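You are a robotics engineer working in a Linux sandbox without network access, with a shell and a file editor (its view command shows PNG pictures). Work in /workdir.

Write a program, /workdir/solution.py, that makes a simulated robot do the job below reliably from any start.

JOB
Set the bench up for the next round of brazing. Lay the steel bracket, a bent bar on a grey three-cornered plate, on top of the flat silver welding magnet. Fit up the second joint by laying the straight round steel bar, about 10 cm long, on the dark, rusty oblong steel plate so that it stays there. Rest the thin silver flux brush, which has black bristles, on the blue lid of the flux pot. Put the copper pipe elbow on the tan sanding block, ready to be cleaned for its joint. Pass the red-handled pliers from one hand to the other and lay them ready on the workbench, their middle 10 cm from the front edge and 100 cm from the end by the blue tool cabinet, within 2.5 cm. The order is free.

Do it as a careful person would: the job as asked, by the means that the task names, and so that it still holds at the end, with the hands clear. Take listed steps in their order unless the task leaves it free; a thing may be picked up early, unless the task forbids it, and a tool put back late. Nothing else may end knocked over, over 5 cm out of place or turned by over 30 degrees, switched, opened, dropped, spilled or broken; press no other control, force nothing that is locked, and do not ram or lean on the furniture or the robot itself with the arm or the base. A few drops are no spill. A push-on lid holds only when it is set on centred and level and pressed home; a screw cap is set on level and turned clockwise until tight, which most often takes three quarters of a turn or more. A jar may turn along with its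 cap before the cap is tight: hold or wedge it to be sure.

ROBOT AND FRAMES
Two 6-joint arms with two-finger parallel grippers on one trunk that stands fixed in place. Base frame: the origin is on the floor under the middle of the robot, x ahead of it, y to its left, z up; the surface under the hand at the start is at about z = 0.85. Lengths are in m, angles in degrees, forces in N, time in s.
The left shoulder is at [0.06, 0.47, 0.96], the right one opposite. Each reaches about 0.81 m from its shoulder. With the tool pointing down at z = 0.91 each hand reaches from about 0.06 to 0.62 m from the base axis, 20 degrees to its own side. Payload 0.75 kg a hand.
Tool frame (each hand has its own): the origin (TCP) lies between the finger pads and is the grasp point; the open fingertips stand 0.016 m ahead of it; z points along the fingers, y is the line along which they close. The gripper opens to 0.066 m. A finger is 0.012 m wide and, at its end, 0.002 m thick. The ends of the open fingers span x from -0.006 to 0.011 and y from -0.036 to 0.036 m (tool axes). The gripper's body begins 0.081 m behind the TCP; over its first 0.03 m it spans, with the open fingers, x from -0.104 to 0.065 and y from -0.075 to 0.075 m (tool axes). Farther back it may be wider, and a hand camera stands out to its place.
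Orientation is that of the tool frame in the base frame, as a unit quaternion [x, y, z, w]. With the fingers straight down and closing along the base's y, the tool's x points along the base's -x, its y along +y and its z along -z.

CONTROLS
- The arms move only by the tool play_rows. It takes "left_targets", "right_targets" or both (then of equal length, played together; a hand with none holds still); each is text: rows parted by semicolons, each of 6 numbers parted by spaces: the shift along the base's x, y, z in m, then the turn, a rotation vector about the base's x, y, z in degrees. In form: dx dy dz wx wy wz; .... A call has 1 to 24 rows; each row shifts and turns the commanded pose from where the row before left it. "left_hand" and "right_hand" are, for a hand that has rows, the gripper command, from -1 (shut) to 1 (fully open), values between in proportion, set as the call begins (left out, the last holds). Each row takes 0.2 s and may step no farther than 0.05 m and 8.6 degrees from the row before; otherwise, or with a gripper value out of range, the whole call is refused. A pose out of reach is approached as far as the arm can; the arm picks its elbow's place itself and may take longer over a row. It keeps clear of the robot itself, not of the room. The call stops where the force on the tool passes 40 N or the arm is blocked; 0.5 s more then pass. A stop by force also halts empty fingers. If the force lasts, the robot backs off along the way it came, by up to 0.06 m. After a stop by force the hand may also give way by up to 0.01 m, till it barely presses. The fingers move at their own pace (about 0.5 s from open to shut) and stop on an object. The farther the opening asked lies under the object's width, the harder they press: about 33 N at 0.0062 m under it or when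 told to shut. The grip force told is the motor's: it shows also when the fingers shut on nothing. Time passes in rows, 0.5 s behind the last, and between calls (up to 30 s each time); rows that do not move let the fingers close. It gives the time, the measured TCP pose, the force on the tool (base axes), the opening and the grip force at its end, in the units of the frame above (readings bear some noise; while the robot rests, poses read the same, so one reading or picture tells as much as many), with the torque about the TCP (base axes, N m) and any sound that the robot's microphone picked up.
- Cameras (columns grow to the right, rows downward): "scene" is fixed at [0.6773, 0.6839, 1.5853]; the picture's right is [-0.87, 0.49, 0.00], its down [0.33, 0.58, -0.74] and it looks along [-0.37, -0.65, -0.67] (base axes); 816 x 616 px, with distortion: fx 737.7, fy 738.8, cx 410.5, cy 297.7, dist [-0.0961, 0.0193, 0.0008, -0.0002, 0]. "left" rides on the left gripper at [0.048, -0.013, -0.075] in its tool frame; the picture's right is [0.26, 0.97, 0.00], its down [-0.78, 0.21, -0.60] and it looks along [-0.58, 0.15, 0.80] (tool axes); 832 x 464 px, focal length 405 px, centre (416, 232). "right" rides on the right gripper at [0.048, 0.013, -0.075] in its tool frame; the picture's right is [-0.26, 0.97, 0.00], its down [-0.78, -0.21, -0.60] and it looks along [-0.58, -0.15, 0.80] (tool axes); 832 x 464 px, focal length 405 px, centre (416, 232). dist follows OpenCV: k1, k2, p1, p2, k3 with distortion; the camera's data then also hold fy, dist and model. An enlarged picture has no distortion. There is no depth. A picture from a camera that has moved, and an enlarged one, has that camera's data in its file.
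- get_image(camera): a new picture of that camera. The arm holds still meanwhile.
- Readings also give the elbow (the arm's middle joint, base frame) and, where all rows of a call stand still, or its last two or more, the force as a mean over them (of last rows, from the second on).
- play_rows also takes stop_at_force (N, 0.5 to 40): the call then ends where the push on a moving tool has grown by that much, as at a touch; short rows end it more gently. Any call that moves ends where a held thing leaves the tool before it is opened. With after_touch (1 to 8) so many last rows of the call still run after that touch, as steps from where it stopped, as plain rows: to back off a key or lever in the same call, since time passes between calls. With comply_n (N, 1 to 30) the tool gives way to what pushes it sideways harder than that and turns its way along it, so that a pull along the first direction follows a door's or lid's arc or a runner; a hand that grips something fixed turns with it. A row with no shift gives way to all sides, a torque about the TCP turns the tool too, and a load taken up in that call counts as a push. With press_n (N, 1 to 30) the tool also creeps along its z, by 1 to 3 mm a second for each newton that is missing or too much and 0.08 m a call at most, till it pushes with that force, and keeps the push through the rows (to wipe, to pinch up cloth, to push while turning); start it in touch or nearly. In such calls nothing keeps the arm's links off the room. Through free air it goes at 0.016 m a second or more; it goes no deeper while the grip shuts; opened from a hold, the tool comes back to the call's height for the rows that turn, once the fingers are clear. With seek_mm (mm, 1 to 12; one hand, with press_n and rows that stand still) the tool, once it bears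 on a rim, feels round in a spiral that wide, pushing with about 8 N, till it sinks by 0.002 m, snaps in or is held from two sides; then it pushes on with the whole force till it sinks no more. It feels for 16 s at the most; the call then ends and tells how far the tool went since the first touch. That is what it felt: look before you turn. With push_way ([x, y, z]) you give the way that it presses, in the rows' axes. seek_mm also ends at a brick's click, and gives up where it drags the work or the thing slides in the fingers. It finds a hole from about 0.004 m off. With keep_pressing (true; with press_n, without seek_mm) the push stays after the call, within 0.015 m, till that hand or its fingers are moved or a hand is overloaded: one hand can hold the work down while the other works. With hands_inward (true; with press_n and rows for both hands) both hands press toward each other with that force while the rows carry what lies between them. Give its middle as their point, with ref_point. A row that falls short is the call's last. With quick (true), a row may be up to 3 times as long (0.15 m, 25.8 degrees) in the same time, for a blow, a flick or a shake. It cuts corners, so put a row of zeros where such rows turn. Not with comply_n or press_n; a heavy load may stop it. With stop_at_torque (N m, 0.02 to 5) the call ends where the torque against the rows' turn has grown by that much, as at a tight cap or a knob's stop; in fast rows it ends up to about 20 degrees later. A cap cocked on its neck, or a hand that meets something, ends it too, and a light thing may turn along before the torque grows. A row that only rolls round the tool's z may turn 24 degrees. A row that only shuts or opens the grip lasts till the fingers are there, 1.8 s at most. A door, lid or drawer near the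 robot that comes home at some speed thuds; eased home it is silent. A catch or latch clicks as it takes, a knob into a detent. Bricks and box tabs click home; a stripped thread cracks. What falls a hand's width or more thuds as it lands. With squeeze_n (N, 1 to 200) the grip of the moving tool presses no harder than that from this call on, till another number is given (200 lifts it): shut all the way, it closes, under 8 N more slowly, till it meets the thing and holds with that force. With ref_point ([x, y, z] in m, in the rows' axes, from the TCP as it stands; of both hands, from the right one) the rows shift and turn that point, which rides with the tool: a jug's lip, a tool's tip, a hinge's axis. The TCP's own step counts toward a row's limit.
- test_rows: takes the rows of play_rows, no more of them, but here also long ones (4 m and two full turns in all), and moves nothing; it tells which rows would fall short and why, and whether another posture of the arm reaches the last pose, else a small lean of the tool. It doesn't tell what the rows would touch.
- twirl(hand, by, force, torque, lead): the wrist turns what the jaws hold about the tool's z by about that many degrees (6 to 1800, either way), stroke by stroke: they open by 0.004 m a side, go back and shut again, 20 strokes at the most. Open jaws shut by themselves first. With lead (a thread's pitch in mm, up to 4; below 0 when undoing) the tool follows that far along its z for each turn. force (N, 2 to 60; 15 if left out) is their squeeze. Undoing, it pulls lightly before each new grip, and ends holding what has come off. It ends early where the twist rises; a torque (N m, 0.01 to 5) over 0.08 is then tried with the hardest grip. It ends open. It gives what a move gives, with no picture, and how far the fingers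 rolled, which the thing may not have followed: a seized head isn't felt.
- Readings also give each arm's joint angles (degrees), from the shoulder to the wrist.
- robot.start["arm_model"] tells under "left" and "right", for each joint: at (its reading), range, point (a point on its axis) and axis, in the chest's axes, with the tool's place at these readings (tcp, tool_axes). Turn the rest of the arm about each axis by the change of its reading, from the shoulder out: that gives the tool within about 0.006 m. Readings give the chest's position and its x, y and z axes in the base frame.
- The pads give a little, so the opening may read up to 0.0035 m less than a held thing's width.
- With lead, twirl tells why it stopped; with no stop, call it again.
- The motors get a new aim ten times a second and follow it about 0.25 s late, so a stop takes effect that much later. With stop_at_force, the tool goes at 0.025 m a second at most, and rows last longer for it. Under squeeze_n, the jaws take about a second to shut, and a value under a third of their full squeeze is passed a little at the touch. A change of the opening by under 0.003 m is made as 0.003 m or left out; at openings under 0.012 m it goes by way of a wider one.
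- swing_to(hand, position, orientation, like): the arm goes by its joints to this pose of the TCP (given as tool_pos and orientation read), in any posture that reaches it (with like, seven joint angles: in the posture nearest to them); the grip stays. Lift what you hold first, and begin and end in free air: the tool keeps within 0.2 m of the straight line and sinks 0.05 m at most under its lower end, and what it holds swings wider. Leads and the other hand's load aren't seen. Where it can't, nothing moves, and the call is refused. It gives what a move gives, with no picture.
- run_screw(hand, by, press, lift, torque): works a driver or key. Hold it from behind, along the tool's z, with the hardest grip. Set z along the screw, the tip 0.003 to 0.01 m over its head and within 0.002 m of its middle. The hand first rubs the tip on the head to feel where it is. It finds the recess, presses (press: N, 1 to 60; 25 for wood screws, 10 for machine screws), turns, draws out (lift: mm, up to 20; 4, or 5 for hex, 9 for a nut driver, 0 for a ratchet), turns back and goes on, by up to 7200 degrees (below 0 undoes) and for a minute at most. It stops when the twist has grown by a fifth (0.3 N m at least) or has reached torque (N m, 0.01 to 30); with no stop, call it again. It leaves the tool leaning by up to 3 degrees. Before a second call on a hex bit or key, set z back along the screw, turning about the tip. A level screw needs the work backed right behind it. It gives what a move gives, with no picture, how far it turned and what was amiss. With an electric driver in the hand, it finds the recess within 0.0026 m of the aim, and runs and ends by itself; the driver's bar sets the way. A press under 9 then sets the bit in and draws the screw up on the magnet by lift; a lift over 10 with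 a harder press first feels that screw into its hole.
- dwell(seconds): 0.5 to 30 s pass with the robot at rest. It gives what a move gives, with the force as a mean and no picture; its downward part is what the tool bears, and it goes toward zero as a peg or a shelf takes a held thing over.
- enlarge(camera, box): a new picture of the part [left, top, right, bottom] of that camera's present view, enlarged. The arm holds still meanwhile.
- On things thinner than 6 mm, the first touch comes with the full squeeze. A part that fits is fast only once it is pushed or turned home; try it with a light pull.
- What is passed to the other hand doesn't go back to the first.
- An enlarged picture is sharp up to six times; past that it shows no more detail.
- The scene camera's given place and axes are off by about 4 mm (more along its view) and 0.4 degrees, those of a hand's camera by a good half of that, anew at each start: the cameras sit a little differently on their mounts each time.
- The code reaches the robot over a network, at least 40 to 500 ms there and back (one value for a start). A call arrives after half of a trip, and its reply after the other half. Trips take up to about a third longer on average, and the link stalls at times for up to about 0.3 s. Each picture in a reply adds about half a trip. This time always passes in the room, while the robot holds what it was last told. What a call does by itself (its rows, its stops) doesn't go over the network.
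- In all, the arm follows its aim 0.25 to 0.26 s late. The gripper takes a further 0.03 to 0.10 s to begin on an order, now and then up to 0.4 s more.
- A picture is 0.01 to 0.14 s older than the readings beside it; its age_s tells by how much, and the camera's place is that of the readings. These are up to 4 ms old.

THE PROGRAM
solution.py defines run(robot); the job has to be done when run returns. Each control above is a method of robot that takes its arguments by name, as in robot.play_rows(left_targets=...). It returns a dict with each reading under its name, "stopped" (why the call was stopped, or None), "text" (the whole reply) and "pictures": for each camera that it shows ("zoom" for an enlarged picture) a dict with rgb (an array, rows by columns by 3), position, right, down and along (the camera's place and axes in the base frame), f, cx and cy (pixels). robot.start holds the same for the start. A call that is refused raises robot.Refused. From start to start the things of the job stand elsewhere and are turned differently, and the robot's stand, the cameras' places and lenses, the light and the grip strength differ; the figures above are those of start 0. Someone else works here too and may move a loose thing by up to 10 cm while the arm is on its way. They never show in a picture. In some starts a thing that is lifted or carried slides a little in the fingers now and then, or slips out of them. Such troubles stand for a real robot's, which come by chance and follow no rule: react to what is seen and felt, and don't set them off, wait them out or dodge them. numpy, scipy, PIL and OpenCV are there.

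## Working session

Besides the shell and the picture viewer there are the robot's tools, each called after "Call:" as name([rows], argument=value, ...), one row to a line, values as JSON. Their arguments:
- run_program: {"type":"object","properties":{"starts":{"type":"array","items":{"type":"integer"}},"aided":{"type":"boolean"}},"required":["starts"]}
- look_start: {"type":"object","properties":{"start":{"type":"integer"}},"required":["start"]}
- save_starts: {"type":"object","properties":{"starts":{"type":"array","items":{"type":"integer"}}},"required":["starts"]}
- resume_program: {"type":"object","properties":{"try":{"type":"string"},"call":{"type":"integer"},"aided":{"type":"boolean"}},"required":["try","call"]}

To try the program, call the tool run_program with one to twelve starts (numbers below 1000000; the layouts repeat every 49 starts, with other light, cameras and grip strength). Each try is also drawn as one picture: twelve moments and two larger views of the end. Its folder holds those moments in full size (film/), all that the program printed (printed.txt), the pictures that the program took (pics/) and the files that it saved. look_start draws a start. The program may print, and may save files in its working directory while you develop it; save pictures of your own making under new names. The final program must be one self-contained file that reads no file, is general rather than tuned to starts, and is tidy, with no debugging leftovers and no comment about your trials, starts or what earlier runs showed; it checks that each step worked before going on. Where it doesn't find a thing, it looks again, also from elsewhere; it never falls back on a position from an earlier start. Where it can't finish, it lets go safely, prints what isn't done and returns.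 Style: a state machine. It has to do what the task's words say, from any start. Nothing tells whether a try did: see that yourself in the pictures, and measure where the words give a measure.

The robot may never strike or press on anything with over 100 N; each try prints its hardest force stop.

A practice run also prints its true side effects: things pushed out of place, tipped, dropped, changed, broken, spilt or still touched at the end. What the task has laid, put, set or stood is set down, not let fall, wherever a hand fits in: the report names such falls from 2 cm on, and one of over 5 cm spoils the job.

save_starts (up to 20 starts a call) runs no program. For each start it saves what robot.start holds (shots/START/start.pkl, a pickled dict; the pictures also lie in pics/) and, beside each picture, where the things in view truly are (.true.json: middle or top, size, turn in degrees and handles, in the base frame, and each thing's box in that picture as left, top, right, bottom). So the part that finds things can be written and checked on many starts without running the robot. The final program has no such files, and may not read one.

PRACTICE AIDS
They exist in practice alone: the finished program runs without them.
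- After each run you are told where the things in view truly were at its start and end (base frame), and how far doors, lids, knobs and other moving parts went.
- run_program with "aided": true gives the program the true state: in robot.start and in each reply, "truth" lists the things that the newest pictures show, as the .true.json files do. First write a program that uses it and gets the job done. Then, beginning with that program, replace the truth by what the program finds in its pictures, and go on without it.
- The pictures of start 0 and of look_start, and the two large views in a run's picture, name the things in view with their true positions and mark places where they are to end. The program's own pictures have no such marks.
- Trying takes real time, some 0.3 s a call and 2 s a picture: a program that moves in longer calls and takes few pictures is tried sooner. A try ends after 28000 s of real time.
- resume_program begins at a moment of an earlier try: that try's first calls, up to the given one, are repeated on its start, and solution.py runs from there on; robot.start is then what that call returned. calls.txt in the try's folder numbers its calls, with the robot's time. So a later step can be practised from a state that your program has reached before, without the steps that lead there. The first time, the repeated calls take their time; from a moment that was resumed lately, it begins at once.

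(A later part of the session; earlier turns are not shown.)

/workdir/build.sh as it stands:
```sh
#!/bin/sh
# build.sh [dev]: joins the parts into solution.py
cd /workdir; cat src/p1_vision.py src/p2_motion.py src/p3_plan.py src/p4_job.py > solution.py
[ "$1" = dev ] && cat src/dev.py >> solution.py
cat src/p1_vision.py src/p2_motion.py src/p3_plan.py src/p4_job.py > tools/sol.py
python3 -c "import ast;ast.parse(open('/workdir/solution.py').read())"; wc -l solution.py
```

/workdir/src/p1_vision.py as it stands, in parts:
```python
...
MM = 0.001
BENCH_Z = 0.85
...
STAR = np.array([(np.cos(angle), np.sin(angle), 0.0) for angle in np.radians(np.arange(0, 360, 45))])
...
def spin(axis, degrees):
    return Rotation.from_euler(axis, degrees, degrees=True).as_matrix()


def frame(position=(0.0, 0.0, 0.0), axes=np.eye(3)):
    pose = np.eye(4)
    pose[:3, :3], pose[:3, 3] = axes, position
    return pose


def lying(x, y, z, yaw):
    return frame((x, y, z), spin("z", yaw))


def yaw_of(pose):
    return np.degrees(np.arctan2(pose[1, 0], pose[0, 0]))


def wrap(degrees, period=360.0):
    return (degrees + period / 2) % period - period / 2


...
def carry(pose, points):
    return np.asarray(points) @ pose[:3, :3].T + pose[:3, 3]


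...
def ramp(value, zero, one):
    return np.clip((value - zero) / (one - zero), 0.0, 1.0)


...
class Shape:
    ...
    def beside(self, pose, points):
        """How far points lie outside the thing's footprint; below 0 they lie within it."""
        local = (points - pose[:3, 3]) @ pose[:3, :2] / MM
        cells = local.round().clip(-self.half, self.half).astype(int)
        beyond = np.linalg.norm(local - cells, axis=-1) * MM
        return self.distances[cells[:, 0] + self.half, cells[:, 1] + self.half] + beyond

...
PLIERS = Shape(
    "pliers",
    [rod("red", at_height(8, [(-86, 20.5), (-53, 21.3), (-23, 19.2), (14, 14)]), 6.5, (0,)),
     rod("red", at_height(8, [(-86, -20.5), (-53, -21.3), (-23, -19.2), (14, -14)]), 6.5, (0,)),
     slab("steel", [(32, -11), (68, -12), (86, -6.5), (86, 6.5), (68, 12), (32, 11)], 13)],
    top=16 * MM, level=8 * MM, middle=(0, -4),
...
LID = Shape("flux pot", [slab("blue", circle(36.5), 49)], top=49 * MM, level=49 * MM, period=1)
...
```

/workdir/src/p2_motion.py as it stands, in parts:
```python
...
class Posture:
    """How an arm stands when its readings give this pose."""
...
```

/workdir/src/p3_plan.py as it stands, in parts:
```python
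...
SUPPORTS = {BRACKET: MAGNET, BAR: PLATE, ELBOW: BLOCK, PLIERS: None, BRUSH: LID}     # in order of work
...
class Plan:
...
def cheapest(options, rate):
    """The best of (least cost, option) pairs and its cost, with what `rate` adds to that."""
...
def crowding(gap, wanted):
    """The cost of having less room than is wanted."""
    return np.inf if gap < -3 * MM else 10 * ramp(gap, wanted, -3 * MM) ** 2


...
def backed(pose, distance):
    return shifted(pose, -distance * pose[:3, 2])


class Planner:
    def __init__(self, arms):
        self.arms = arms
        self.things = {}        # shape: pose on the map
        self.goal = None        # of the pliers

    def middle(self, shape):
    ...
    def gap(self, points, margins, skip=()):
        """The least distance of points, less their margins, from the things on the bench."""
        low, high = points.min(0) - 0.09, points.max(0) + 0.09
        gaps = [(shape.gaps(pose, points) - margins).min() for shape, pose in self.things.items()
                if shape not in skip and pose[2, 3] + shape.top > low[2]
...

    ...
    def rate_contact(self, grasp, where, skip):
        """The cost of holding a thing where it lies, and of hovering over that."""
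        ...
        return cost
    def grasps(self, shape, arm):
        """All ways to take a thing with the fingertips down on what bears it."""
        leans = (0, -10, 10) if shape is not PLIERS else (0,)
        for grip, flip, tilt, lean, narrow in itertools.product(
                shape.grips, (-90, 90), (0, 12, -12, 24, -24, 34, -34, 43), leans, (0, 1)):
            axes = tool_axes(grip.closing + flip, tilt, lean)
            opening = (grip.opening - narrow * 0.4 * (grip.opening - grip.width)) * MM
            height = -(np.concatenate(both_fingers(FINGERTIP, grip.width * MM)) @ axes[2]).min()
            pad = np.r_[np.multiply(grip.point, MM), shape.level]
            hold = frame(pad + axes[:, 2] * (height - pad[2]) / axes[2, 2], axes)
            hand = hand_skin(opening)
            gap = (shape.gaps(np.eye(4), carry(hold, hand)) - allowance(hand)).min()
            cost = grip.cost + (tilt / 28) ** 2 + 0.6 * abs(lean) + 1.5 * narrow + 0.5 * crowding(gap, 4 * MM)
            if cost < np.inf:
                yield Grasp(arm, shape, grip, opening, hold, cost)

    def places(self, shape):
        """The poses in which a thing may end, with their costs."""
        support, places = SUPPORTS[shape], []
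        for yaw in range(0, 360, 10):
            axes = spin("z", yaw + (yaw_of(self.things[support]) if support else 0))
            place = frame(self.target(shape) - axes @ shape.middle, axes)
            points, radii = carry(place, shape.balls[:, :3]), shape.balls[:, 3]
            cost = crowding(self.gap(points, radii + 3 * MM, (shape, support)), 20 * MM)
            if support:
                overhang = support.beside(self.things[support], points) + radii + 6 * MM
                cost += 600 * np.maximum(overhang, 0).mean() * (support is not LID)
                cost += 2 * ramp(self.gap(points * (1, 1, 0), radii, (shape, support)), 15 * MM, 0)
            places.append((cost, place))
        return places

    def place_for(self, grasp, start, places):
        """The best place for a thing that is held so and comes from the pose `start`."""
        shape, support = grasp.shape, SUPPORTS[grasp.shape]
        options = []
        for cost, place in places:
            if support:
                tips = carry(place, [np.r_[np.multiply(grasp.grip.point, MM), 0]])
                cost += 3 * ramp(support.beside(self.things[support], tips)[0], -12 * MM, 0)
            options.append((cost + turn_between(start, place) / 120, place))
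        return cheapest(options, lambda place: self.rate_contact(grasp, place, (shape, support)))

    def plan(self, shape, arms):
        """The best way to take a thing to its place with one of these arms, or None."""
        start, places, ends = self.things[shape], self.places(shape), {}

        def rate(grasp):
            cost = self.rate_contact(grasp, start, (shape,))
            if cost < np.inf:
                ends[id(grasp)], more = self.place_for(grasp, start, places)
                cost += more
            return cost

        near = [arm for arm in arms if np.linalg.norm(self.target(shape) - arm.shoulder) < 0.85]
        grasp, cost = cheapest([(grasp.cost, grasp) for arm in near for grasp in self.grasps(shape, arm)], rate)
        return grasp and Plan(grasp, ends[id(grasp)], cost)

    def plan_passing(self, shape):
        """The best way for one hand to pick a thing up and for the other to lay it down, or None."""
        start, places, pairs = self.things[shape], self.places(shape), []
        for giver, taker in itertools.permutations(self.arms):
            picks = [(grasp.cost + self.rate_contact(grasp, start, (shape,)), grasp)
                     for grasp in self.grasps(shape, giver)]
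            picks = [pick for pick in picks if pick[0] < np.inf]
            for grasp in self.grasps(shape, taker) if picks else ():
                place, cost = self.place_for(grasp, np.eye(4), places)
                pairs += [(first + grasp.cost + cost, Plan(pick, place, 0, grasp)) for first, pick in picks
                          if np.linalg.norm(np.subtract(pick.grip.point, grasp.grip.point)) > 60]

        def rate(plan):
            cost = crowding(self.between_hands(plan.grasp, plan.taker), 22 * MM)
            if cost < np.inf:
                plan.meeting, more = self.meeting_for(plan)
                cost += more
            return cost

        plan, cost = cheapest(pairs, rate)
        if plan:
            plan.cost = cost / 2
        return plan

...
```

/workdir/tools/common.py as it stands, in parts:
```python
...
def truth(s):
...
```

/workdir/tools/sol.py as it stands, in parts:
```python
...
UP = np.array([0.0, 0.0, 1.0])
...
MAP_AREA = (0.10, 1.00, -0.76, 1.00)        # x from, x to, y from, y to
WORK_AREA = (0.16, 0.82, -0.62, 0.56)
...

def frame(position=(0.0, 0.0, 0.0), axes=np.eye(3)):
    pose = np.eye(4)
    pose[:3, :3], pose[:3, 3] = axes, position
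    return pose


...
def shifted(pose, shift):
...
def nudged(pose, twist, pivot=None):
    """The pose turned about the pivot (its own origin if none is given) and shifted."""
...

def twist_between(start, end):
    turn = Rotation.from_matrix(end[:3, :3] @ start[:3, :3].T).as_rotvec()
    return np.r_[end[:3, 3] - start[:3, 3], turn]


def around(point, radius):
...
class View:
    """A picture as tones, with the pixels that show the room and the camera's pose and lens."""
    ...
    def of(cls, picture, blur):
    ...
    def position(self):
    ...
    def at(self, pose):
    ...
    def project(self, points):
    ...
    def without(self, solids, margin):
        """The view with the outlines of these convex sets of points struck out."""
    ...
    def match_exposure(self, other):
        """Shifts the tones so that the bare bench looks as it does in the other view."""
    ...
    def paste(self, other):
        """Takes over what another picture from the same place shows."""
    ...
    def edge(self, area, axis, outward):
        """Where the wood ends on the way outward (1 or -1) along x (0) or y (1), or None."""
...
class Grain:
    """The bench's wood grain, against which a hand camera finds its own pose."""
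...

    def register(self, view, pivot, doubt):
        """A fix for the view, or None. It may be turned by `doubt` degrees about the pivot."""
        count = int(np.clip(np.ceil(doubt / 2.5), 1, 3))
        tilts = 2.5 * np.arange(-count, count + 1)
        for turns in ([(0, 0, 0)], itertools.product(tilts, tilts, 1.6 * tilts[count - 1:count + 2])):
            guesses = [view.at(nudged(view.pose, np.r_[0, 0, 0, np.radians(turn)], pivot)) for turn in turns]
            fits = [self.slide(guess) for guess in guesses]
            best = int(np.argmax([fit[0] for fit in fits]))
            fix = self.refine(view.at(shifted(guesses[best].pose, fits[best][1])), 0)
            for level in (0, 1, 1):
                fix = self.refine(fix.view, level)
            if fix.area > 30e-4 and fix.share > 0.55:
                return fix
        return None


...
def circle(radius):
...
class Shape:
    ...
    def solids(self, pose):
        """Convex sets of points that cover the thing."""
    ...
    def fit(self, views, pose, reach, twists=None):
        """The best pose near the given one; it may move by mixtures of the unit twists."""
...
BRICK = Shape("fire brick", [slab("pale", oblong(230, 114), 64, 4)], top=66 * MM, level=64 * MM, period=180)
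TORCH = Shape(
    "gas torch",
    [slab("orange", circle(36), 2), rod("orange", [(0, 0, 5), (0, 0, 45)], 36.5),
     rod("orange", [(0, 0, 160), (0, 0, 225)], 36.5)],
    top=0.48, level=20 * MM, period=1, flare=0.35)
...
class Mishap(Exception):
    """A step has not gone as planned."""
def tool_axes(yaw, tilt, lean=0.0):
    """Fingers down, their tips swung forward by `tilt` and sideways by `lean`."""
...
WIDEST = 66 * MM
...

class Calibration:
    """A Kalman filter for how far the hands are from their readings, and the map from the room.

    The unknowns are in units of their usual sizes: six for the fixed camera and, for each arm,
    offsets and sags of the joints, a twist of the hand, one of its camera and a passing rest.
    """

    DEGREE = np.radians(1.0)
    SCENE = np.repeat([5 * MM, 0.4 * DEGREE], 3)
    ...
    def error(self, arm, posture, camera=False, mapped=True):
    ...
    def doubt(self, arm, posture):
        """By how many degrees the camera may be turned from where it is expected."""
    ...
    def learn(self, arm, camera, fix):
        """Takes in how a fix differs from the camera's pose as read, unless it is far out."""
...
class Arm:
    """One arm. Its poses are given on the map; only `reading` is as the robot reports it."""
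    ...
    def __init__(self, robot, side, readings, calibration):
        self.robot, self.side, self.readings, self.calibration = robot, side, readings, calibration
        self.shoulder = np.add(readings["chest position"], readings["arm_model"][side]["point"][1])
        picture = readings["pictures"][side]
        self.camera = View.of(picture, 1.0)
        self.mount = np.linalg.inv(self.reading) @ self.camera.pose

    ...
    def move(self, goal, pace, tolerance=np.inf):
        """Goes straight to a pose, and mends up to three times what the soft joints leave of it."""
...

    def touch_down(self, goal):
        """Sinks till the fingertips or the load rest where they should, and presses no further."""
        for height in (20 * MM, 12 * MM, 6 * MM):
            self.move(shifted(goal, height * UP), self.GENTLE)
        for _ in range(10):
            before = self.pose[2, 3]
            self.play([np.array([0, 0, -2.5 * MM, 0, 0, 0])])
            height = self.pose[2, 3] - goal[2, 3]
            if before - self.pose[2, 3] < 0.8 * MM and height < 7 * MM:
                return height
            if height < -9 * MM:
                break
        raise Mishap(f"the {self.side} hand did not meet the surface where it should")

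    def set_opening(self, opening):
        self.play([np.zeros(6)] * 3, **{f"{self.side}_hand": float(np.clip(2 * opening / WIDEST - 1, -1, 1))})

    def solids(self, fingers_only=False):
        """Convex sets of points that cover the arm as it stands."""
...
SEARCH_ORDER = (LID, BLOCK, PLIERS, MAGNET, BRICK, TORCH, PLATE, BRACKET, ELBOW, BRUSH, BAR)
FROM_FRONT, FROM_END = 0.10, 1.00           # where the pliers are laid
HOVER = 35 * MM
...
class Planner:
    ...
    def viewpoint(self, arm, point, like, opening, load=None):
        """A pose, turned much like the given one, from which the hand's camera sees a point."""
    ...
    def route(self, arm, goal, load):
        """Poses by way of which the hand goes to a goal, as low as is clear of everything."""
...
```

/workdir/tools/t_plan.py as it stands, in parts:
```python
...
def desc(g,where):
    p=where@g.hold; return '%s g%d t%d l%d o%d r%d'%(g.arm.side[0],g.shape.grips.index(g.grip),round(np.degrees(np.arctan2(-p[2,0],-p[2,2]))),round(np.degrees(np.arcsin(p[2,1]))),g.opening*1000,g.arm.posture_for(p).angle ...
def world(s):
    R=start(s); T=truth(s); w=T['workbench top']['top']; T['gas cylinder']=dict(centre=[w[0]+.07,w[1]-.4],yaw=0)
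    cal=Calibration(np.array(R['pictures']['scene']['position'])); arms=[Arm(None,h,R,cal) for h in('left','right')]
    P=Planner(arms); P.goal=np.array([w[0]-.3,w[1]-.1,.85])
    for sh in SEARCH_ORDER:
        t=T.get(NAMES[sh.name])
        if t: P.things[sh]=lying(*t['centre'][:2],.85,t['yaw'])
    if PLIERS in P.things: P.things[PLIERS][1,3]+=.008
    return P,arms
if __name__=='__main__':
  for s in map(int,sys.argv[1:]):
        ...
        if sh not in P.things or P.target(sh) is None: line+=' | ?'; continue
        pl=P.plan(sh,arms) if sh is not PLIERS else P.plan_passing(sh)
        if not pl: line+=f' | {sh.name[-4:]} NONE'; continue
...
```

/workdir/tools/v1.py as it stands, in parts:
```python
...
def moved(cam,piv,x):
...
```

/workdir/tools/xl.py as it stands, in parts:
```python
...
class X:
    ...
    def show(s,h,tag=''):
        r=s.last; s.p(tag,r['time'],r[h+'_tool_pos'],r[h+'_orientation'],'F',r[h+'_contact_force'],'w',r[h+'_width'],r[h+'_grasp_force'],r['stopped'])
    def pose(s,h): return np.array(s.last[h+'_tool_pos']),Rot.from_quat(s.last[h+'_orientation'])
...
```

```bash
cd /workdir; python3 - <<'E'
s=open('src/p3_plan.py').read()
a=s.index('    def places(self, shape):'); b=s.index('    def plan_passing(self, shape):')
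s=s[:a]+'''    def places(self, shape):
        """The poses in which a thing may end, with their costs."""
        support, target, places = SUPPORTS[shape], self.target(shape), []
        shifts = np.r_[[np.zeros(3)], 12 * MM * STAR, 24 * MM * STAR] if support else np.zeros((1, 3))
        under = self.things[support] if support else np.eye(4)
        for shift in shifts @ under[:3, :3].T:
            if support and support.beside(under, (target + shift)[None])[0] > -22 * MM:
                continue
            for yaw in range(0, 360, 20 if shift.any() else 10):
                axes = spin("z", yaw + yaw_of(under))
                place = frame(target + shift - axes @ shape.middle, axes)
                points, radii = carry(place, shape.balls[:, :3]), shape.balls[:, 3]
                cost = crowding(self.gap(points, radii + 3 * MM, (shape, support)), 20 * MM)
                if support:
                    overhang = support.beside(under, points) + radii + 6 * MM
                    cost += 600 * np.maximum(overhang, 0).mean() * (support is not LID)
                    cost += 2 * ramp(self.gap(points * (1, 1, 0), radii, (shape, support)), 15 * MM, 0)
                places.append((cost + 150 * np.linalg.norm(shift), place))
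        return places

    def place_for(self, grasp, start, places):
        """The best place for a thing that is held so and comes from the pose `start`, and its cost."""
        shape, support = grasp.shape, SUPPORTS[grasp.shape]
        costs, poses = (np.array(column) for column in zip(*places))
        wrists = (poses @ backed(grasp.hold, Posture.HAND))[:, :3, 3]
        costs[np.linalg.norm(wrists - grasp.arm.shoulder, axis=1) > 0.62] = np.inf
        costs += np.abs(wrap(np.degrees(np.arctan2(poses[:, 1, 0], poses[:, 0, 0])) - yaw_of(start))) / 120
        skip = (shape,)
        if poses[0, 2, 3] > BENCH_Z + MM:
            skip = (shape, support)
            tips = (poses @ np.r_[np.multiply(grasp.grip.point, MM), 0, 1])[:, :3]
            costs += 3 * ramp(support.beside(self.things[support], tips), -12 * MM, 0)
        return cheapest(zip(costs, poses), lambda place: self.rate_contact(grasp, place, skip))

    def plan(self, shape, arms, places):
        """The best way to take a thing to one of these places with one of these arms, or None."""
        start, ends = self.things[shape], {}

        def rate(grasp):
            cost = self.rate_contact(grasp, start, (shape,))
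            if cost < np.inf:
                ends[id(grasp)], more = self.place_for(grasp, start, places)
                cost += more
            return cost

        grasp, cost = cheapest([(grasp.cost, grasp) for arm in arms for grasp in self.grasps(shape, arm)], rate)
        return grasp and Plan(grasp, ends[id(grasp)], cost)

    def plan_relay(self, shape, arms):
        """A way to a free spot on the bench from which the thing can be taken on, or None."""
        ends, onward, spots = self.places(shape), [], []
        for arm in arms:
            grasps = [(grasp.cost + self.place_for(grasp, np.eye(4), ends)[1], grasp)
                      for grasp in self.grasps(shape, arm)]
            onward += sorted(grasps, key=lambda pair: pair[0])[:4]
        for x, y, yaw in itertools.product(np.arange(0.04, 0.25, 0.04), np.arange(-0.25, 0.26, 0.05),
                                           range(0, 360, 45)):
            spot = lying(self.front + 0.04 + x, y, BENCH_Z, yaw)
            points = carry(spot, shape.balls[:, :3])
            cost = crowding(self.gap(points, shape.balls[:, 3] + 10 * MM, (shape,)), 30 * MM)
            if cost < 3 and points[:, 0].min() > self.front + 0.03:
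                cost += cheapest(onward, lambda grasp: self.rate_contact(grasp, spot, (shape,)))[1]
                spots.append((cost + 2, spot))
        return self.plan(shape, arms, spots) if spots else None

'''+s[b:]
s=s.replace("(0, 12, -12, 24, -24, 34, -34, 43)","(0, 12, -12, 24, -24, 34, -34, 42, 49)")
s=s.replace('''        self.goal = None        # of the pliers
''','''        self.front = None       # x of the bench's front edge
        self.goal = None        # of the pliers
''')
open('src/p3_plan.py','w').write(s)
s=open('tools/t_plan.py').read()
s=s.replace("P.plan(sh,arms) if sh is not PLIERS else P.plan_passing(sh)","P.plan(sh,arms,P.places(sh)) if sh is not PLIERS else P.plan_passing(sh)\n        if sh is not PLIERS and (not pl or pl.cost>10):\n            r=P.plan_relay(sh,arms); line+=' | relay %.1f (%s) '%((r.cost,pl and round(pl.cost,1)) if r else (99,None))\n            if r and (not pl or r.cost<pl.cost): line+=desc(r.grasp,P.things[sh]); P.things[sh]=r.place; pl=P.plan(sh,arms,P.places(sh))")
s=s.replace("P=Planner(arms);","P=Planner(arms); P.front=w[0]-.4;")
open('tools/t_plan.py','w').write(s)
E
./build.sh >/dev/null; cd tools; timeout 550 python3 t_plan.py 12 20 30 32 39 6 13 27 | cut -c1-330
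```

```text
12  | cket 2.4 r g0 t0 l0 o24 r-132 |  bar 0.2 l g0 t0 l0 o26 r115 | relay 9.8 (15.3) l g2 t34 l0 o44 r58 | lbow 4.5 r g1 t42 l0 o44 r-140 | iers 3.2 r g0 t-24 l0 o66 r-158 > l g2 t42 l0 o50 r-4 h45 d37 | rush 0.8 r g0 t24 l0 o26 r-21 7s
20  | cket 2.2 r g0 t0 l0 o24 r-134 |  bar 0.1 l g0 t0 l0 o26 r-5 | relay 8.2 (13.9) l g2 t12 l0 o44 r0 | lbow 4.1 r g2 t34 l0 o44 r74 | iers 2.6 r g1 t24 l0 o66 r7 > l g2 t-34 l0 o50 r143 h45 d23 | rush 2.8 l g1 t34 l0 o26 r46 9s
30  | cket 3.0 r g0 t-12 l0 o24 r-2 |  bar 0.4 l g0 t0 l0 o26 r-25 | relay 7.9 (16.0) l g1 t12 l0 o44 r-19 | lbow 3.7 r g1 t42 l0 o44 r96 | iers 4.5 r g0 t-12 l0 o66 r-156 > l g2 t49 l0 o50 r65 h45 d30 | rush 1.7 r g0 t24 l0 o26 r-15 8s
32  | cket 2.2 r g0 t0 l0 o24 r31 |  bar 0.2 l g0 t0 l0 o26 r54 | relay 8.5 (12.1) l g0 t-24 l0 o52 r-131 | lbow 2.4 r g2 t24 l0 o44 r-85 | iers 2.6 r g2 t-12 l0 o50 r-2 > l g1 t42 l0 o66 r-2 h45 d28 | rush 0.3 r g0 t12 l0 o26 r37 10s
39  | cket 8.1 r g0 t34 l0 o24 r-88 |  bar 0.3 l g0 t0 l0 o26 r105 | lbow 7.6 l g1 t42 l0 o44 r82 | iers 1.7 r g1 t-24 l0 o66 r-119 > l g2 t-24 l0 o50 r-107 h45 d24 | rush 1.9 l g0 t24 l0 o26 r18 6s
6  | cket 7.2 r g2 t42 l0 o24 r-105 |  bar 0.2 l g0 t0 l0 o26 r-18 | lbow 5.4 l g1 t34 l0 o44 r-42 | iers 2.6 r g1 t42 l0 o66 r54 > l g2 t-12 l0 o50 r-110 h45 d28 | rush 0.8 l g0 t24 l0 o26 r63 4s
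13  | cket 5.4 r g0 t42 l0 o24 r-126 |  bar 0.4 l g0 t12 l0 o26 r-49 | lbow 5.0 l g2 t42 l0 o44 r47 | iers 2.2 r g0 t-34 l0 o66 r-139 > l g2 t-24 l0 o50 r-108 h45 d24 | rush 0.9 l g0 t24 l0 o26 r-56 4s
27  | cket 5.7 r g0 t42 l0 o24 r89 |  bar 0.1 l g0 t0 l0 o26 r-128 | lbow 5.7 l g2 t42 l0 o44 r92 | iers 1.8 r g0 t-34 l0 o66 r-140 > l g2 t-24 l0 o50 r-107 h45 d24 | rush 0.8 l g0 t24 l0 o26 r-5 4s
```

```bash
cd /workdir; cat > src/p4_job.py <<'E'


# ---------------------------------------------------------------------------------------------
# Looking.

class Eyes:
    """Takes pictures, gives them their poses on the map and finds the things in them."""

    CLEAR = 0.5     # the least clearness of a thing that counts as seen

    def __init__(self, robot, arms, calibration, things):
        self.robot, self.arms, self.calibration, self.things = robot, arms, calibration, things
        self.wide = View.of(robot.start["pictures"]["scene"], 0.6)
        self.top = self.grain = None

    def scene(self, box=None):
        """The fixed camera's view, or an enlarged part of it, without the arms."""
        if box is None:
            view = View.of(self.robot.get_image(camera="scene")["pictures"]["scene"], 0.6)
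        else:
            view = View.of(self.robot.enlarge(camera="scene", box=[int(side) for side in box])["pictures"]["zoom"], 1.0)
        view = view.without([solid for arm in self.arms for solid in arm.solids()], round(view.lens[0] / 100))
        if self.top:
            view.match_exposure(self.top)
        return view

    def close_up(self, point):
        """A list with the fixed camera's enlarged view of a point, if it has one."""
        size, centre = np.array(self.wide.seen.shape[::-1]), self.wide.project(point)
        if (centre < 0).any() or (centre > size).any():
            return []
        corner = np.clip(centre - size / 6, 0, size * 2 / 3)
        return [self.scene(np.r_[corner, corner + size / 3])]

    def from_above(self, area):
        """The bench as seen from above, put together from enlarged views within an area."""
        top = self.scene().from_above(MAP_AREA, MM)
        spots = np.array([(x, y, BENCH_Z) for x in np.linspace(*area[:2], 20) for y in np.linspace(*area[2:], 30)])
        size, pixels = np.array(self.wide.seen.shape[::-1]) // 3, self.wide.project(spots)
        for corner in np.array(list(itertools.product(range(3), repeat=2))) * size:
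            if ((pixels > corner) & (pixels < corner + size)).all(1).sum() > 5:
                tile = self.scene(np.r_[corner, corner + size])
                tile.match_exposure(top)
                top.paste(tile)
        return top

    def hand(self, arm, load=None):
        """A hand camera's view. Matching it to the map also teaches the calibration."""
        view = View.of(self.robot.get_image(camera=arm.side)["pictures"][arm.side], 1.0)
        given, posture = view.pose, arm.posture
        view = view.at(arm.pose @ np.linalg.inv(posture.pose) @ given).without(arm.solids(True), 10)
        if load:
            view = view.without(load.shape.solids(load.arm.pose @ np.linalg.inv(load.hold)), 8)
        view = view.at(nudged(given, self.calibration.error(arm, posture, True), posture.pose[:3, 3]))
        view = view.without([solid for other in self.arms if other is not arm for solid in other.solids()], 8)
        fix = self.grain.register(self.others_out(view, (), 4), arm.pose[:3, 3], self.calibration.doubt(arm, posture))
        if fix and self.calibration.learn(arm, given, fix):
            view = view.at(fix.view.pose)
        view.match_exposure(self.top)
        return view

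    def others_out(self, view, kept, margin=1):
        return view.without([solid for shape, pose in self.things.items() if shape not in kept
                             for solid in shape.solids(pose)], margin)

    def seen(self, sighting):
        return sighting is not None and sighting.clearness > self.CLEAR and sighting.share > 0.3

    def find(self, shape, views, area=WORK_AREA):
        """Looks for a thing on the bench and on its support, and notes where it is."""
        sightings, support = [], SUPPORTS.get(shape)
        if shape in self.things:
            sightings.append(self.look_again(shape, views))
        sightings.append(shape.search([self.others_out(view, (shape,)) for view in views], area))
        if support in self.things:
            under = self.things[support]
            sightings.append(shape.search([self.others_out(view, (shape, support)) for view in views],
                                          around(under[:3, 3], support.radius), under[2, 3] + support.top, 3))
            if sightings[-1] and support.beside(under, sightings[-1].pose[None, :3, 3])[0] > 5 * MM:
                sightings.pop()
        sightings = [sighting for sighting in sightings if self.seen(sighting)]
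        if sightings:
            self.things[shape] = max(sightings, key=lambda sighting: sighting.merit).pose
        return bool(sightings)

    def look_again(self, shape, views):
        """How a thing shows about where it is known to be."""
        pose = self.things[shape]
        kept = (shape, SUPPORTS.get(shape)) if pose[2, 3] > BENCH_Z + MM else (shape,)
        return shape.fit([self.others_out(view, kept) for view in views], pose, 6 * MM)

    def follow(self, shape, views, thorough):
        """Brings a thing's pose up to date, unless it is hidden. Gives how far it has moved."""
        known, sighting = self.things[shape], self.look_again(shape, views)
        if self.seen(sighting) and not thorough:
            self.things[shape] = sighting.pose
        elif sighting.share > 0.3 and not self.find(shape, views, around(known[:3, 3], 0.15)):
            del self.things[shape]
            raise Mishap(f"the {shape.name} is not where it was")
        turn = wrap(yaw_of(self.things[shape]) - yaw_of(known), shape.period)
        self.things[shape] = lying(*self.things[shape][:3, 3], yaw_of(known) + turn)
        return np.linalg.norm(self.things[shape][:3, 3] - known[:3, 3]) + abs(np.radians(turn)) * shape.radius


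# ---------------------------------------------------------------------------------------------
# The job. Each state does one step and gives the state that follows.

class Job:
    TRIES = 8               # for each thing
    MISHAPS = 30            # in all

    def __init__(self, robot):
        self.robot = robot
        self.calibration = Calibration(np.array(robot.start["pictures"]["scene"]["position"]))
        readings = dict(robot.start)
        self.arms = [Arm(robot, side, readings, self.calibration) for side in ("left", "right")]
        self.planner = Planner(self.arms)
        self.things = self.planner.things
        self.eyes = Eyes(robot, self.arms, self.calibration, self.things)
        self.plan = None
        self.load = None        # the grasp by which a thing is held
        self.refuge = None      # a pose in which that thing can be put back
        self.keeper = None      # the arm to which the pliers have been passed
        self.parked = set()
        self.tries = dict.fromkeys(SUPPORTS, 0)
        self.searches = self.mishaps = 0

    def run(self):
        state = self.map_bench
        while state:
            try:
                state = state()
            except (Mishap, self.robot.Refused) as mishap:
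                print(f"{state.__name__}: {mishap}")
                self.mishaps += 1
                state = self.recover if self.mishaps < self.MISHAPS else self.finish

    # Moves that the states share.

    def travel(self, arm, goal):
        load = self.load if self.load and self.load.arm is arm else None
        self.parked.discard(arm)
        for corner in self.planner.route(arm, goal, load):
            arm.move(corner, Arm.CAREFUL if load else Arm.BRISK, 8 * MM)
        if load and not self.holds(load):
            raise Mishap(f"the {load.shape.name} has slipped")

    def park(self, *arms):
        for arm in arms:
            if arm not in self.parked:
                side = np.sign(arm.shoulder[1])
                self.travel(arm, frame(arm.shoulder + (0.06, -0.21 * side, 0.09), tool_axes(-65 * side, 0)))
                self.parked.add(arm)

    def look_at(self, arm, point, like):
        """Takes a hand to where it sees a point well, and gives its view."""
        pose = self.planner.viewpoint(arm, point, like, arm.width, self.load)
        if pose is None:
            raise Mishap(f"the {arm.side} hand has no place to look from")
        self.travel(arm, pose)
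        return self.eyes.hand(arm, self.load)

    def look_over(self, arm, x, y, yaw):
        self.travel(arm, frame((x, y, BENCH_Z + 0.21), tool_axes(yaw, 0)))
        return self.eyes.hand(arm)

    def let_go(self, place):
        """Opens the hand where the load has touched down, and lifts it clear."""
        grasp, self.load = self.load, None
        self.things[grasp.shape] = place
        grasp.arm.set_opening(grasp.opening + 6 * MM)
        grasp.arm.move(shifted(grasp.arm.pose, 45 * MM * UP), Arm.GENTLE)

    @staticmethod
    def holds(grasp):
        return -5 * MM < grasp.arm.width - grasp.grip.width * MM < 5 * MM

    def miss(self, shape):
        """How far a thing is from lying as it should; up to 0 is good."""
        if shape not in self.things or self.planner.target(shape) is None:
            return np.inf
        middle, support = self.planner.middle(shape), SUPPORTS[shape]
        if support is None:
            return np.linalg.norm(middle - self.planner.goal) - 9 * MM if self.keeper else np.inf
        if middle[2] < BENCH_Z + support.top / 2:
            return np.inf
        return support.beside(self.things[support], middle[None])[0] + 14 * MM

    def plan_for(self, shape):
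        if shape is PLIERS and not self.keeper:
            return self.planner.plan_passing(shape)
        arms = [self.keeper] if shape is PLIERS else self.arms
        plans = [self.planner.plan(shape, arms, self.planner.places(shape))]
        if not plans[0] or plans[0].cost > 11:
            plans.append(self.planner.plan_relay(shape, arms))
        return min(filter(None, plans), key=lambda plan: plan.cost, default=None)

    # The states.

    def map_bench(self):
        """Maps the bench with the fixed camera, and has each hand look over its side."""
        self.park(*self.arms)
        top = self.eyes.top = self.eyes.from_above(MAP_AREA)
        for shape in SEARCH_ORDER:
            self.eyes.find(shape, [top], WORK_AREA if shape not in (BRICK, TORCH) else MAP_AREA)
        bare = self.eyes.others_out(top, (), 3)
        self.eyes.grain = Grain(bare)
        self.planner.front = bare.edge((0.12, 0.40, -0.30, 0.10), 0, -1)
        views = [self.look_over(arm, 0.30, 0.55 * arm.shoulder[1], 0) for arm in self.arms]
        for shape in SEARCH_ORDER:
            if shape in (BRICK, TORCH) or shape not in self.things:
                self.eyes.find(shape, [top] + views, WORK_AREA if shape not in (BRICK, TORCH) else MAP_AREA)
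        return self.choose

    def survey(self):
        """With the arms out of the way, checks that everything is where it is thought to be."""
        self.park(*self.arms)
        wide, lost = self.eyes.scene(), []
        for shape in set(SUPPORTS) | set(filter(None, SUPPORTS.values())):
            sighting = self.eyes.look_again(shape, [wide]) if shape in self.things else None
            if sighting and sighting.share > 0.3 and sighting.clearness < Eyes.CLEAR + 0.05:
                sighting = self.eyes.look_again(shape, self.eyes.close_up(self.planner.middle(shape)) or [wide])
            if not sighting or (sighting.share > 0.3 and not self.eyes.seen(sighting)):
                lost.append(shape)
            elif self.eyes.seen(sighting) and np.linalg.norm((sighting.pose - self.things[shape])[:3, 3]) > 5 * MM:
                self.things[shape] = sighting.pose
        if lost:
            top = self.eyes.from_above(WORK_AREA)
            for shape in lost:
                self.things.pop(shape, None)
            for shape in sorted(lost, key=SEARCH_ORDER.index):
                self.eyes.find(shape, [top])
        return self.choose

    def search(self):
        """Looks for missing things with the hands' cameras, from several places."""
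        self.searches += 1
        for y, yaw, arm in itertools.product((0.25, 0.05, 0.40), (0, -50, 40), self.arms):
            missing = [shape for shape in SEARCH_ORDER if shape not in self.things and shape not in (BRICK, TORCH)]
            if missing:
                side = np.sign(arm.shoulder[1])
                self.park(*(other for other in self.arms if other is not arm))
                view = self.look_over(arm, 0.27 + 0.08 * (self.searches % 2), y * side, yaw * side)
                for shape in missing:
                    self.eyes.find(shape, [view])
        return self.choose

    def choose(self):
        """Takes the first open task that has a good plan, else the one with the best."""
        plans, missing = [], False
        for shape, support in SUPPORTS.items():
            if self.miss(shape) <= 0 or self.tries[shape] >= self.TRIES:
                continue
            if shape not in self.things or (support and support not in self.things):
                missing = True
                if not self.searches:
                    return self.search
            elif self.planner.target(shape) is None:
                return self.measure_bench
            else:
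                plans += filter(None, [self.plan_for(shape)])
                if plans and plans[-1].cost < 11:
                    break
        if not plans:
            return self.search if missing and self.searches < 3 else self.finish
        self.plan = min(plans, key=lambda plan: plan.cost)
        self.tries[self.plan.grasp.shape] += 1
        return self.approach

    def measure_bench(self):
        """Finds the end of the bench with the left hand, and from it the place for the pliers."""
        self.tries[PLIERS] += 1
        left, front = self.arms[0], self.planner.front
        self.park(self.arms[1])
        for y, yaw in ((0.02, -55), (0.22, -25), (0.36, 20)):
            self.look_over(left, front + 0.08, y, yaw)
        end, y = None, 0.55
        while y < 0.95:
            view = self.look_over(left, front + 0.08, y, 70)
            on_map, in_room = (nudged(left.reading, self.calibration.error(left, left.posture, True, mapped))
                               for mapped in (True, False))
            view = view.at(in_room @ np.linalg.inv(on_map) @ view.pose)
            end = view.edge((front + 0.02, front + 0.20, y - 0.05, y + 0.35), 1, 1)
            if end is not None and end < y + 0.12:
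                break
            y = y + 0.15 if end is None else end - 0.08
        self.look_over(left, front + 0.08, 0.36, 0)
        if end is None:
            raise Mishap("the end of the bench was not found")
        y = self.calibration.on_map(np.array([front + FROM_FRONT, end - FROM_END, BENCH_Z]))[1]
        front = self.eyes.top.edge((front - 0.06, front + 0.06, y - 0.15, y + 0.15), 0, -1) or front
        self.planner.goal = np.array([front + FROM_FRONT, y, BENCH_Z])
        return self.choose

    def approach(self):
        """Looks at the thing from above; the plan stands only if it has stayed where it was."""
        grasp = self.plan.grasp
        self.park(*(arm for arm in self.arms if arm is not grasp.arm))
        grasp.arm.set_opening(WIDEST)
        view = self.look_at(grasp.arm, self.planner.middle(grasp.shape), self.things[grasp.shape] @ grasp.hold)
        return self.pick if self.eyes.follow(grasp.shape, [view], True) < 10 * MM else self.choose

    def pick(self):
        grasp = self.plan.grasp
        arm, shape = grasp.arm, grasp.shape
        arm.set_opening(grasp.opening)
        self.travel(arm, shifted(self.things[shape] @ grasp.hold, HOVER * UP))
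        if self.eyes.follow(shape, [self.eyes.hand(arm)], False) > 12 * MM:
            return self.choose
        arm.touch_down(self.things[shape] @ grasp.hold)
        arm.set_opening(0)
        if not self.holds(grasp):
            raise Mishap(f"the fingers closed to {arm.width / MM:.0f} mm, not on the {shape.name}")
        self.load, self.refuge = grasp, self.things.pop(shape)
        arm.move(shifted(arm.pose, HOVER * UP), Arm.GENTLE, 10 * MM)
        return self.hand_over if self.plan.taker else self.deliver

    def hand_over(self):
        giver, taker = self.load, self.plan.taker
        shape = giver.shape
        self.travel(giver.arm, self.plan.meeting @ giver.hold)
        giver.arm.move(self.plan.meeting @ giver.hold, Arm.GENTLE, 3 * MM)
        self.things[shape] = giver.arm.pose @ np.linalg.inv(giver.hold)
        taker.arm.set_opening(WIDEST)
        self.travel(taker.arm, backed(self.things[shape] @ taker.hold, 60 * MM))
        views = [self.eyes.hand(taker.arm), self.eyes.hand(giver.arm)] + self.eyes.close_up(self.planner.middle(shape))
        pose = giver.arm.pose @ np.linalg.inv(giver.hold)
        twists = np.r_[np.c_[pose[:3, :3].T, np.zeros((3, 3))], [np.r_[0, 0, 0, pose[:3, 1] / shape.radius]]]
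        sighting = shape.fit(views, pose, 4 * MM, twists)
        if self.eyes.seen(sighting):
            pose = sighting.pose
        taker.arm.move(backed(pose @ taker.hold, 30 * MM), Arm.GENTLE, 3 * MM)
        taker.arm.move(pose @ taker.hold, Arm.GENTLE, 2.5 * MM)
        taker.arm.set_opening(0)
        del self.things[shape]
        if not self.holds(taker):
            raise Mishap(f"the {taker.arm.side} hand has not got the {shape.name}")
        giver.arm.set_opening(WIDEST)
        self.load, self.keeper, self.refuge = taker, taker.arm, self.plan.place
        giver.arm.move(backed(giver.arm.pose, 60 * MM), Arm.GENTLE, 10 * MM)
        self.park(giver.arm)
        return self.set_down

    def deliver(self):
        """Carries the load to where the hand sees the support, and plans anew if that has moved."""
        grasp, support = self.load, SUPPORTS[self.load.shape]
        if self.plan.place[2, 3] > BENCH_Z + MM:
            view = self.look_at(grasp.arm, self.planner.target(grasp.shape), self.plan.place @ grasp.hold)
            self.follow_support(support, [view], True)
        return self.set_down

    def follow_support(self, support, views, thorough):
        """Moves the planned place along with the support. Tells whether that has stayed."""
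        before = self.planner.middle(support)
        if self.eyes.follow(support, views, thorough) < 10 * MM:
            self.plan.place = shifted(self.plan.place, self.planner.middle(support) - before)
            return True
        place, _ = self.planner.place_for(self.load, self.plan.place, self.planner.places(self.load.shape))
        if place is None:
            raise Mishap(f"the {support.name} cannot be reached with this grasp")
        self.plan.place = place
        return False

    def set_down(self):
        grasp, support = self.load, SUPPORTS[self.load.shape]
        self.travel(grasp.arm, shifted(self.plan.place @ grasp.hold, HOVER * UP))
        views = [self.eyes.hand(grasp.arm, grasp)]
        if self.plan.place[2, 3] > BENCH_Z + MM and not self.follow_support(support, views, False):
            self.tries[grasp.shape] += 1
            if self.tries[grasp.shape] > self.TRIES:
                raise Mishap(f"the {support.name} is not seen in one place")
            return self.deliver
        grasp.arm.touch_down(self.plan.place @ grasp.hold)
        self.let_go(self.plan.place)
        return self.inspect

    def inspect(self):
        """Sees where the thing has come to lie."""
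        grasp = self.plan.taker or self.plan.grasp
        middle = self.planner.middle(grasp.shape)
        grasp.arm.set_opening(WIDEST)
        views = [self.look_at(grasp.arm, middle, grasp.arm.pose)]
        self.park(grasp.arm)
        self.eyes.follow(grasp.shape, views + self.eyes.close_up(middle), True)
        return self.survey

    def recover(self):
        """Puts back what is still held, and frees the hands."""
        for arm in self.arms:
            if arm not in self.parked and not (self.load and self.load.arm is arm):
                if arm.width < 55 * MM:
                    arm.set_opening(arm.width + 20 * MM)
                arm.move(backed(arm.pose, 45 * MM), Arm.GENTLE)
        if self.load and self.load.arm.width < 2.5 * MM:
            self.load = None
            return self.recover
        if self.load:
            self.things.pop(self.load.shape, None)
            self.park(*(arm for arm in self.arms if arm is not self.load.arm))
            self.travel(self.load.arm, shifted(self.refuge @ self.load.hold, HOVER * UP))
            self.load.arm.touch_down(self.refuge @ self.load.hold)
            self.let_go(self.refuge)
        return self.survey if self.eyes.grain else self.map_bench

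    def finish(self):
        try:
            self.park(*self.arms)
        except (Mishap, self.robot.Refused) as mishap:
            print(f"finish: {mishap}")
        left = [shape.name for shape in SUPPORTS if self.miss(shape) > 0]
        print("Not done: " + ", ".join(left) if left else "The bench is set up.")


def run(robot):
    Job(robot).run()
E
cat > src/dev.py <<'E'


# ---- dev hook ----
import pickle as _pickle, time as _time, os as _os, sys as _sys
_sys.path.insert(0, '/workdir/tools')
import devhook as _devhook
_plain_run = run
def run(robot):
    _devhook.run(globals(), _plain_run, robot)
E
cat > tools/devhook.py <<'E'
"""Dev only: records the calls, logs the program's inner steps, replays a recorded try."""
import pickle, time, os, traceback, numpy as np, cv2
class Recorder:
    def __init__(s, robot):
        s._r=robot; s.start=robot.start; s.Refused=robot.Refused; s.n=0; s.t=0; s.truth={}
        s._f=open('calls.pkl','wb'); pickle.dump(('start',{},robot.start),s._f)
        for t in robot.start.get('truth',[]): s.truth[t['name']]=t
    def __getattr__(s,name):
        fn=getattr(s._r,name)
        def call(**k):
            s.n+=1
            try: r=fn(**k)
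            except s.Refused as e: pickle.dump((name,k,str(e)),s._f); raise
            pickle.dump((name,k,r),s._f); s._f.flush(); s.t=r.get('time',s.t)
            for t in r.get('truth') or []: s.truth[t['name']]=t
            return r
        return call
def load(run):
    L=[]
    with open(os.path.join(run,'calls.pkl'),'rb') as f:
        while True:
            try: L.append(pickle.load(f))
            except EOFError: return L
class Done(BaseException): pass
class Replay:
    class Refused(Exception): pass
    def __init__(s,run,upto=10**9):
        s.L=load(run); s.start=s.L[0][2]; s.n=0; s.t=0; s.upto=upto; s.truth={}
    def __getattr__(s,name):
        def call(**k):
            s.n+=1
            if s.n>=min(len(s.L),s.upto) or s.L[s.n][0]!=name: raise Done(f'replay ends at {s.n}: {name}')
            r=s.L[s.n][2]
            if isinstance(r,str): raise s.Refused(r)
            s.t=r.get('time',s.t)
            for t in r.get('truth') or []: s.truth[t['name']]=t
            return r
        return call
def draw(G,view,items):
    t=view.tone; rgb=np.exp(np.dstack([t[...,0]-t[...,2]-.11,t[...,0],t[...,0]+t[...,1]+.25])+4.85)-4
    im=np.ascontiguousarray((rgb*(.55+.45*view.seen[...,None])).clip(0,255).astype(np.uint8))
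    for sh,pose in items:
        p=G['carry'](pose,sh.points.reshape(-1,3)); o=(sh.outward.reshape(-1,3)@pose[:3,:3].T+G['unit'](np.cross(sh.along.reshape(-1,3)@pose[:3,:3].T,p-view.position)))
        p=p+o*np.repeat((sh.inner+sh.outer)/2+.0007*sh.along[:,0].any(1),4)[:,None]
        for u,v in view.project(p[::2]): cv2.circle(im,(int(u),int(v)),1,(0,255,0),-1)
    return im
def instrument(G,robot,out):
    f=open(os.path.join(out,'log.txt'),'w'); os.makedirs(os.path.join(out,'fit'),exist_ok=True); t0=time.process_time()
    def log(*a): print('%d|'%robot.n,*a,file=f,flush=True)
    G['_log']=log
    mm=lambda v:' '.join('%.1f'%(x*1000) for x in v); dg=lambda v:' '.join('%.1f'%x for x in np.degrees(v))
    P=lambda p:'(%s y%.0f)'%(mm(p[:3,3]-[0,0,.85]),G['yaw_of'](p))
    def wrap(cls,name,after=None,before=None):
        if not hasattr(G[cls],name): return
        old=getattr(G[cls],name)
        def new(self,*a,**k):
            b=before(self,*a,**k) if before else None
            r=old(self,*a,**k)
            if after: after(self,r,b,*a,**k)
            return r
        new.__name__=name; setattr(G[cls],name,new)
    for st in 'map_bench survey search choose measure_bench approach pick hand_over deliver set_down inspect recover finish'.split():
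        wrap('Job',st,before=lambda self,st=st:(G.__setitem__('_job',self),log('== %s t=%.0f cpu=%.0f'%(st,robot.t,time.process_time()-t0))))
    def desc(g):
        p=g.hold; return '%s g%d t%d l%d o%d'%(g.arm.side[0],g.shape.grips.index(g.grip),round(np.degrees(np.arctan2(-p[2,0],-p[2,2]))),round(np.degrees(np.arcsin(p[2,1]))),g.opening*1000)
    wrap('Job','plan_for',lambda s,r,b,sh:log('plan',sh.name,r and '%.1f %s > %s %s'%(r.cost,desc(r.grasp),r.taker and desc(r.taker),P(r.place))))
    wrap('Job','measure_bench',lambda s,r,b:log('goal',s.planner.goal,'scene err',(s.calibration.values[:6]).round(1)))
    wrap('Job','map_bench',lambda s,r,b:log('front',s.planner.front))
    wrap('View','edge',lambda s,r,b,*a:log(' edge',r))
    wrap('Grain','register',lambda s,r,b,v,p,d:log(' reg doubt %.1f h %.0f'%(d,(v.position[2]-.85)*1000),r and 'area %.0f share %.2f sd %s'%(r.area*1e4,r.share,mm(np.sqrt(np.diag(r.spread))[:3]))))
    wrap('Calibration','learn',lambda s,r,b,arm,c,fix:log(' learn',arm.side[0],r,'moved',mm(G['twist_between'](b,arm.pose)[:3]),'/',dg(G['twist_between'](b,arm.pose)[3:]),' left',mm((fix.view.pose@np.linalg.inv(c)@arm.reading)[:3,3]-arm.pose[:3,3])),lambda s,arm,c,fix:arm.pose)
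    wrap('Arm','touch_down',lambda s,r,b,g,*a:log(' touch',s.side[0],'off',mm(s.pose[:3,3]-g[:3,3]),'/',dg(G['twist_between'](g,s.pose)[3:]),'F',s.readings[s.side+'_contact_force'],'calls',robot.n-b),lambda s,g,*a:robot.n)
    wrap('Arm','set_opening',lambda s,r,b,o:log(' grip',s.side[0],'%.0f -> %.1f'%(o*1000,s.width*1000),s.readings[s.side+'_grasp_force']) if o==0 else None)
    cnt=[0]
    def save(eyes,sh,views,pose):
        for v in views:
            cnt[0]+=1; im=draw(G,v,[(sh,pose)] if pose is not None else [])
            cv2.imwrite(os.path.join(out,'fit','%03d_%03d_%s.jpg'%(robot.n,cnt[0],sh.name.split()[-1])),im)
    def followed(s,r,b,sh,views,*a):
        log(' follow',sh.name,'moved %.1f'%(r*1000),P(s.things[sh])); save(s,sh,views,s.things[sh])
    wrap('Eyes','follow',followed)
    wrap('Eyes','look_again',lambda s,r,b,sh,v:log('  again',sh.name,'c%.2f s%.2f d%.1f'%(r.clearness,r.share,np.linalg.norm((r.pose-s.things[sh])[:3,3])*1000)) if len(v)>1 or v[0].distortion is None or r.clearness<.55 else None)
    wrap('Shape','search',lambda s,r,b,v,area,z=.85,*a:log('  search',s.name,r and 'c%.2f s%.2f m%.2f %s'%(r.clearness,r.share,r.merit,P(r.pose))) if r and r.clearness>.4 else None)
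    def fitted(s,r,b,views,pose,reach,twists=None):
        if twists is not None:
            tw=G['twist_between'](pose,r.pose); log(' inhand',s.name,'c%.2f s%.2f'%(r.clearness,r.share),mm(tw[:3]@pose[:3,:3]),'/',dg(tw[3:]@pose[:3,:3])); save(None,s,views,r.pose)
    wrap('Shape','fit',fitted)
    old=G['Mishap'].__init__
    def init(self,*a): log('!! MISHAP',*a); old(self,*a)
    G['Mishap'].__init__=init
def run(G,plain,robot):
    rec=Recorder(robot); instrument(G,rec,'.')
    try: plain(rec)
    except Exception: traceback.print_exc(); G['_log'](traceback.format_exc())
    if G['_job'].planner.goal is not None: print('goal',G['_job'].planner.goal.round(4),'calls',rec.n)
if __name__=='__main__':
    import sys
    src=open(sys.argv[3] if len(sys.argv)>3 else '/workdir/tools/sol.py').read().split('# ---- dev hook')[0]
    import types; m=types.ModuleType('solx'); sys.modules['solx']=m; G=m.__dict__; exec(src,G)
    r=Replay(sys.argv[1],int(sys.argv[2]) if len(sys.argv)>2 else 10**9); os.system('rm -rf /tmp/rp; mkdir -p /tmp/rp'); instrument(G,r,'/tmp/rp')
    try: G['run'](r)
    except Done as e: print(e)
E
./build.sh dev
```

```text
1604 solution.py
```

Call:
run_program(starts=[0], aided=true)

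```text
start 0: the program ran to its end; ended at 504 s after 358 calls; force stops 1, the hardest at 40 N; side effects: none; picture: runs/008_start0/film.png
truly, at the start (base frame, m): brazed steel bracket middle [0.373, -0.078, 0.855], turned -91.0 degrees; welding magnet top top [0.49, -0.073, 0.871], turned -120.0 degrees; round steel bar middle [0.275, 0.272, 0.853], turned 108.0 degrees; rusty steel plate middle [0.391, 0.318, 0.851], turned 18.0 degrees; flux brush middle [0.327, 0.124, 0.854], turned -93.0 degrees; flux pot lid middle [0.43, 0.087, 0.893], turned -90.0 degrees; copper elbow middle [0.473, 0.175, 0.862], turned 106.0 degrees; sanding block middle [0.581, 0.072, 0.865], turned -157.0 degrees; pliers middle [0.568, -0.257, 0.858], turned 0.0 degrees; workbench top top [0.65, -0.05, 0.85], turned -90.0 degrees; welding magnet middle [0.494, -0.076, 0.861], turned -90.0 degrees; flux pot middle [0.43, 0.087, 0.873], turned -90.0 degrees; short bar offcut middle [0.645, 0.152, 0.853], turned -28.0 degrees
truly, at the end (base frame, m): brazed steel bracket middle [0.483, -0.076, 0.876], turned -98.0 degrees; welding magnet top top [0.484, -0.074, 0.871], turned -119.0 degrees; round steel bar middle [0.395, 0.331, 0.856], turned 159.0 degrees; rusty steel plate middle [0.395, 0.328, 0.851], turned 19.0 degrees; flux brush middle [0.427, 0.077, 0.903], turned -94.0 degrees; flux pot lid middle [0.43, 0.087, 0.893], turned -90.0 degrees; copper elbow middle [0.584, 0.083, 0.892], turned 95.0 degrees; sanding block middle [0.587, 0.082, 0.865], turned -157.0 degrees; pliers middle [0.568, -0.257, 0.858], turned 0.0 degrees; workbench top top [0.65, -0.05, 0.85], turned -90.0 degrees; flux pot middle [0.43, 0.087, 0.873], turned -90.0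 degrees; welding magnet middle [0.488, -0.078, 0.861], turned -89.0 degrees
truly, parts that move: gas knob turns from 0 (shut) to 180 (open) degrees: 0 at the start, 0 to 0 on the way, 0 at the end
pick: the bracket is not where it was
inspect: the left arm stopped: stopped in row 1 (left hand): the force on the tool passed its limit at 40 N (the readings are from after the stop); the commanded pose is now the measured one
measure_bench: the end of the bench was not found
measure_bench: the end of the bench was not found
measure_bench: the end of the bench was not found
measure_bench: the end of the bench was not found
measure_bench: the end of the bench was not found
measure_bench: the end of the bench was not found
measure_bench: the end of the bench was not found
measure_bench: the end of the bench was not found
Not done: pliers
```

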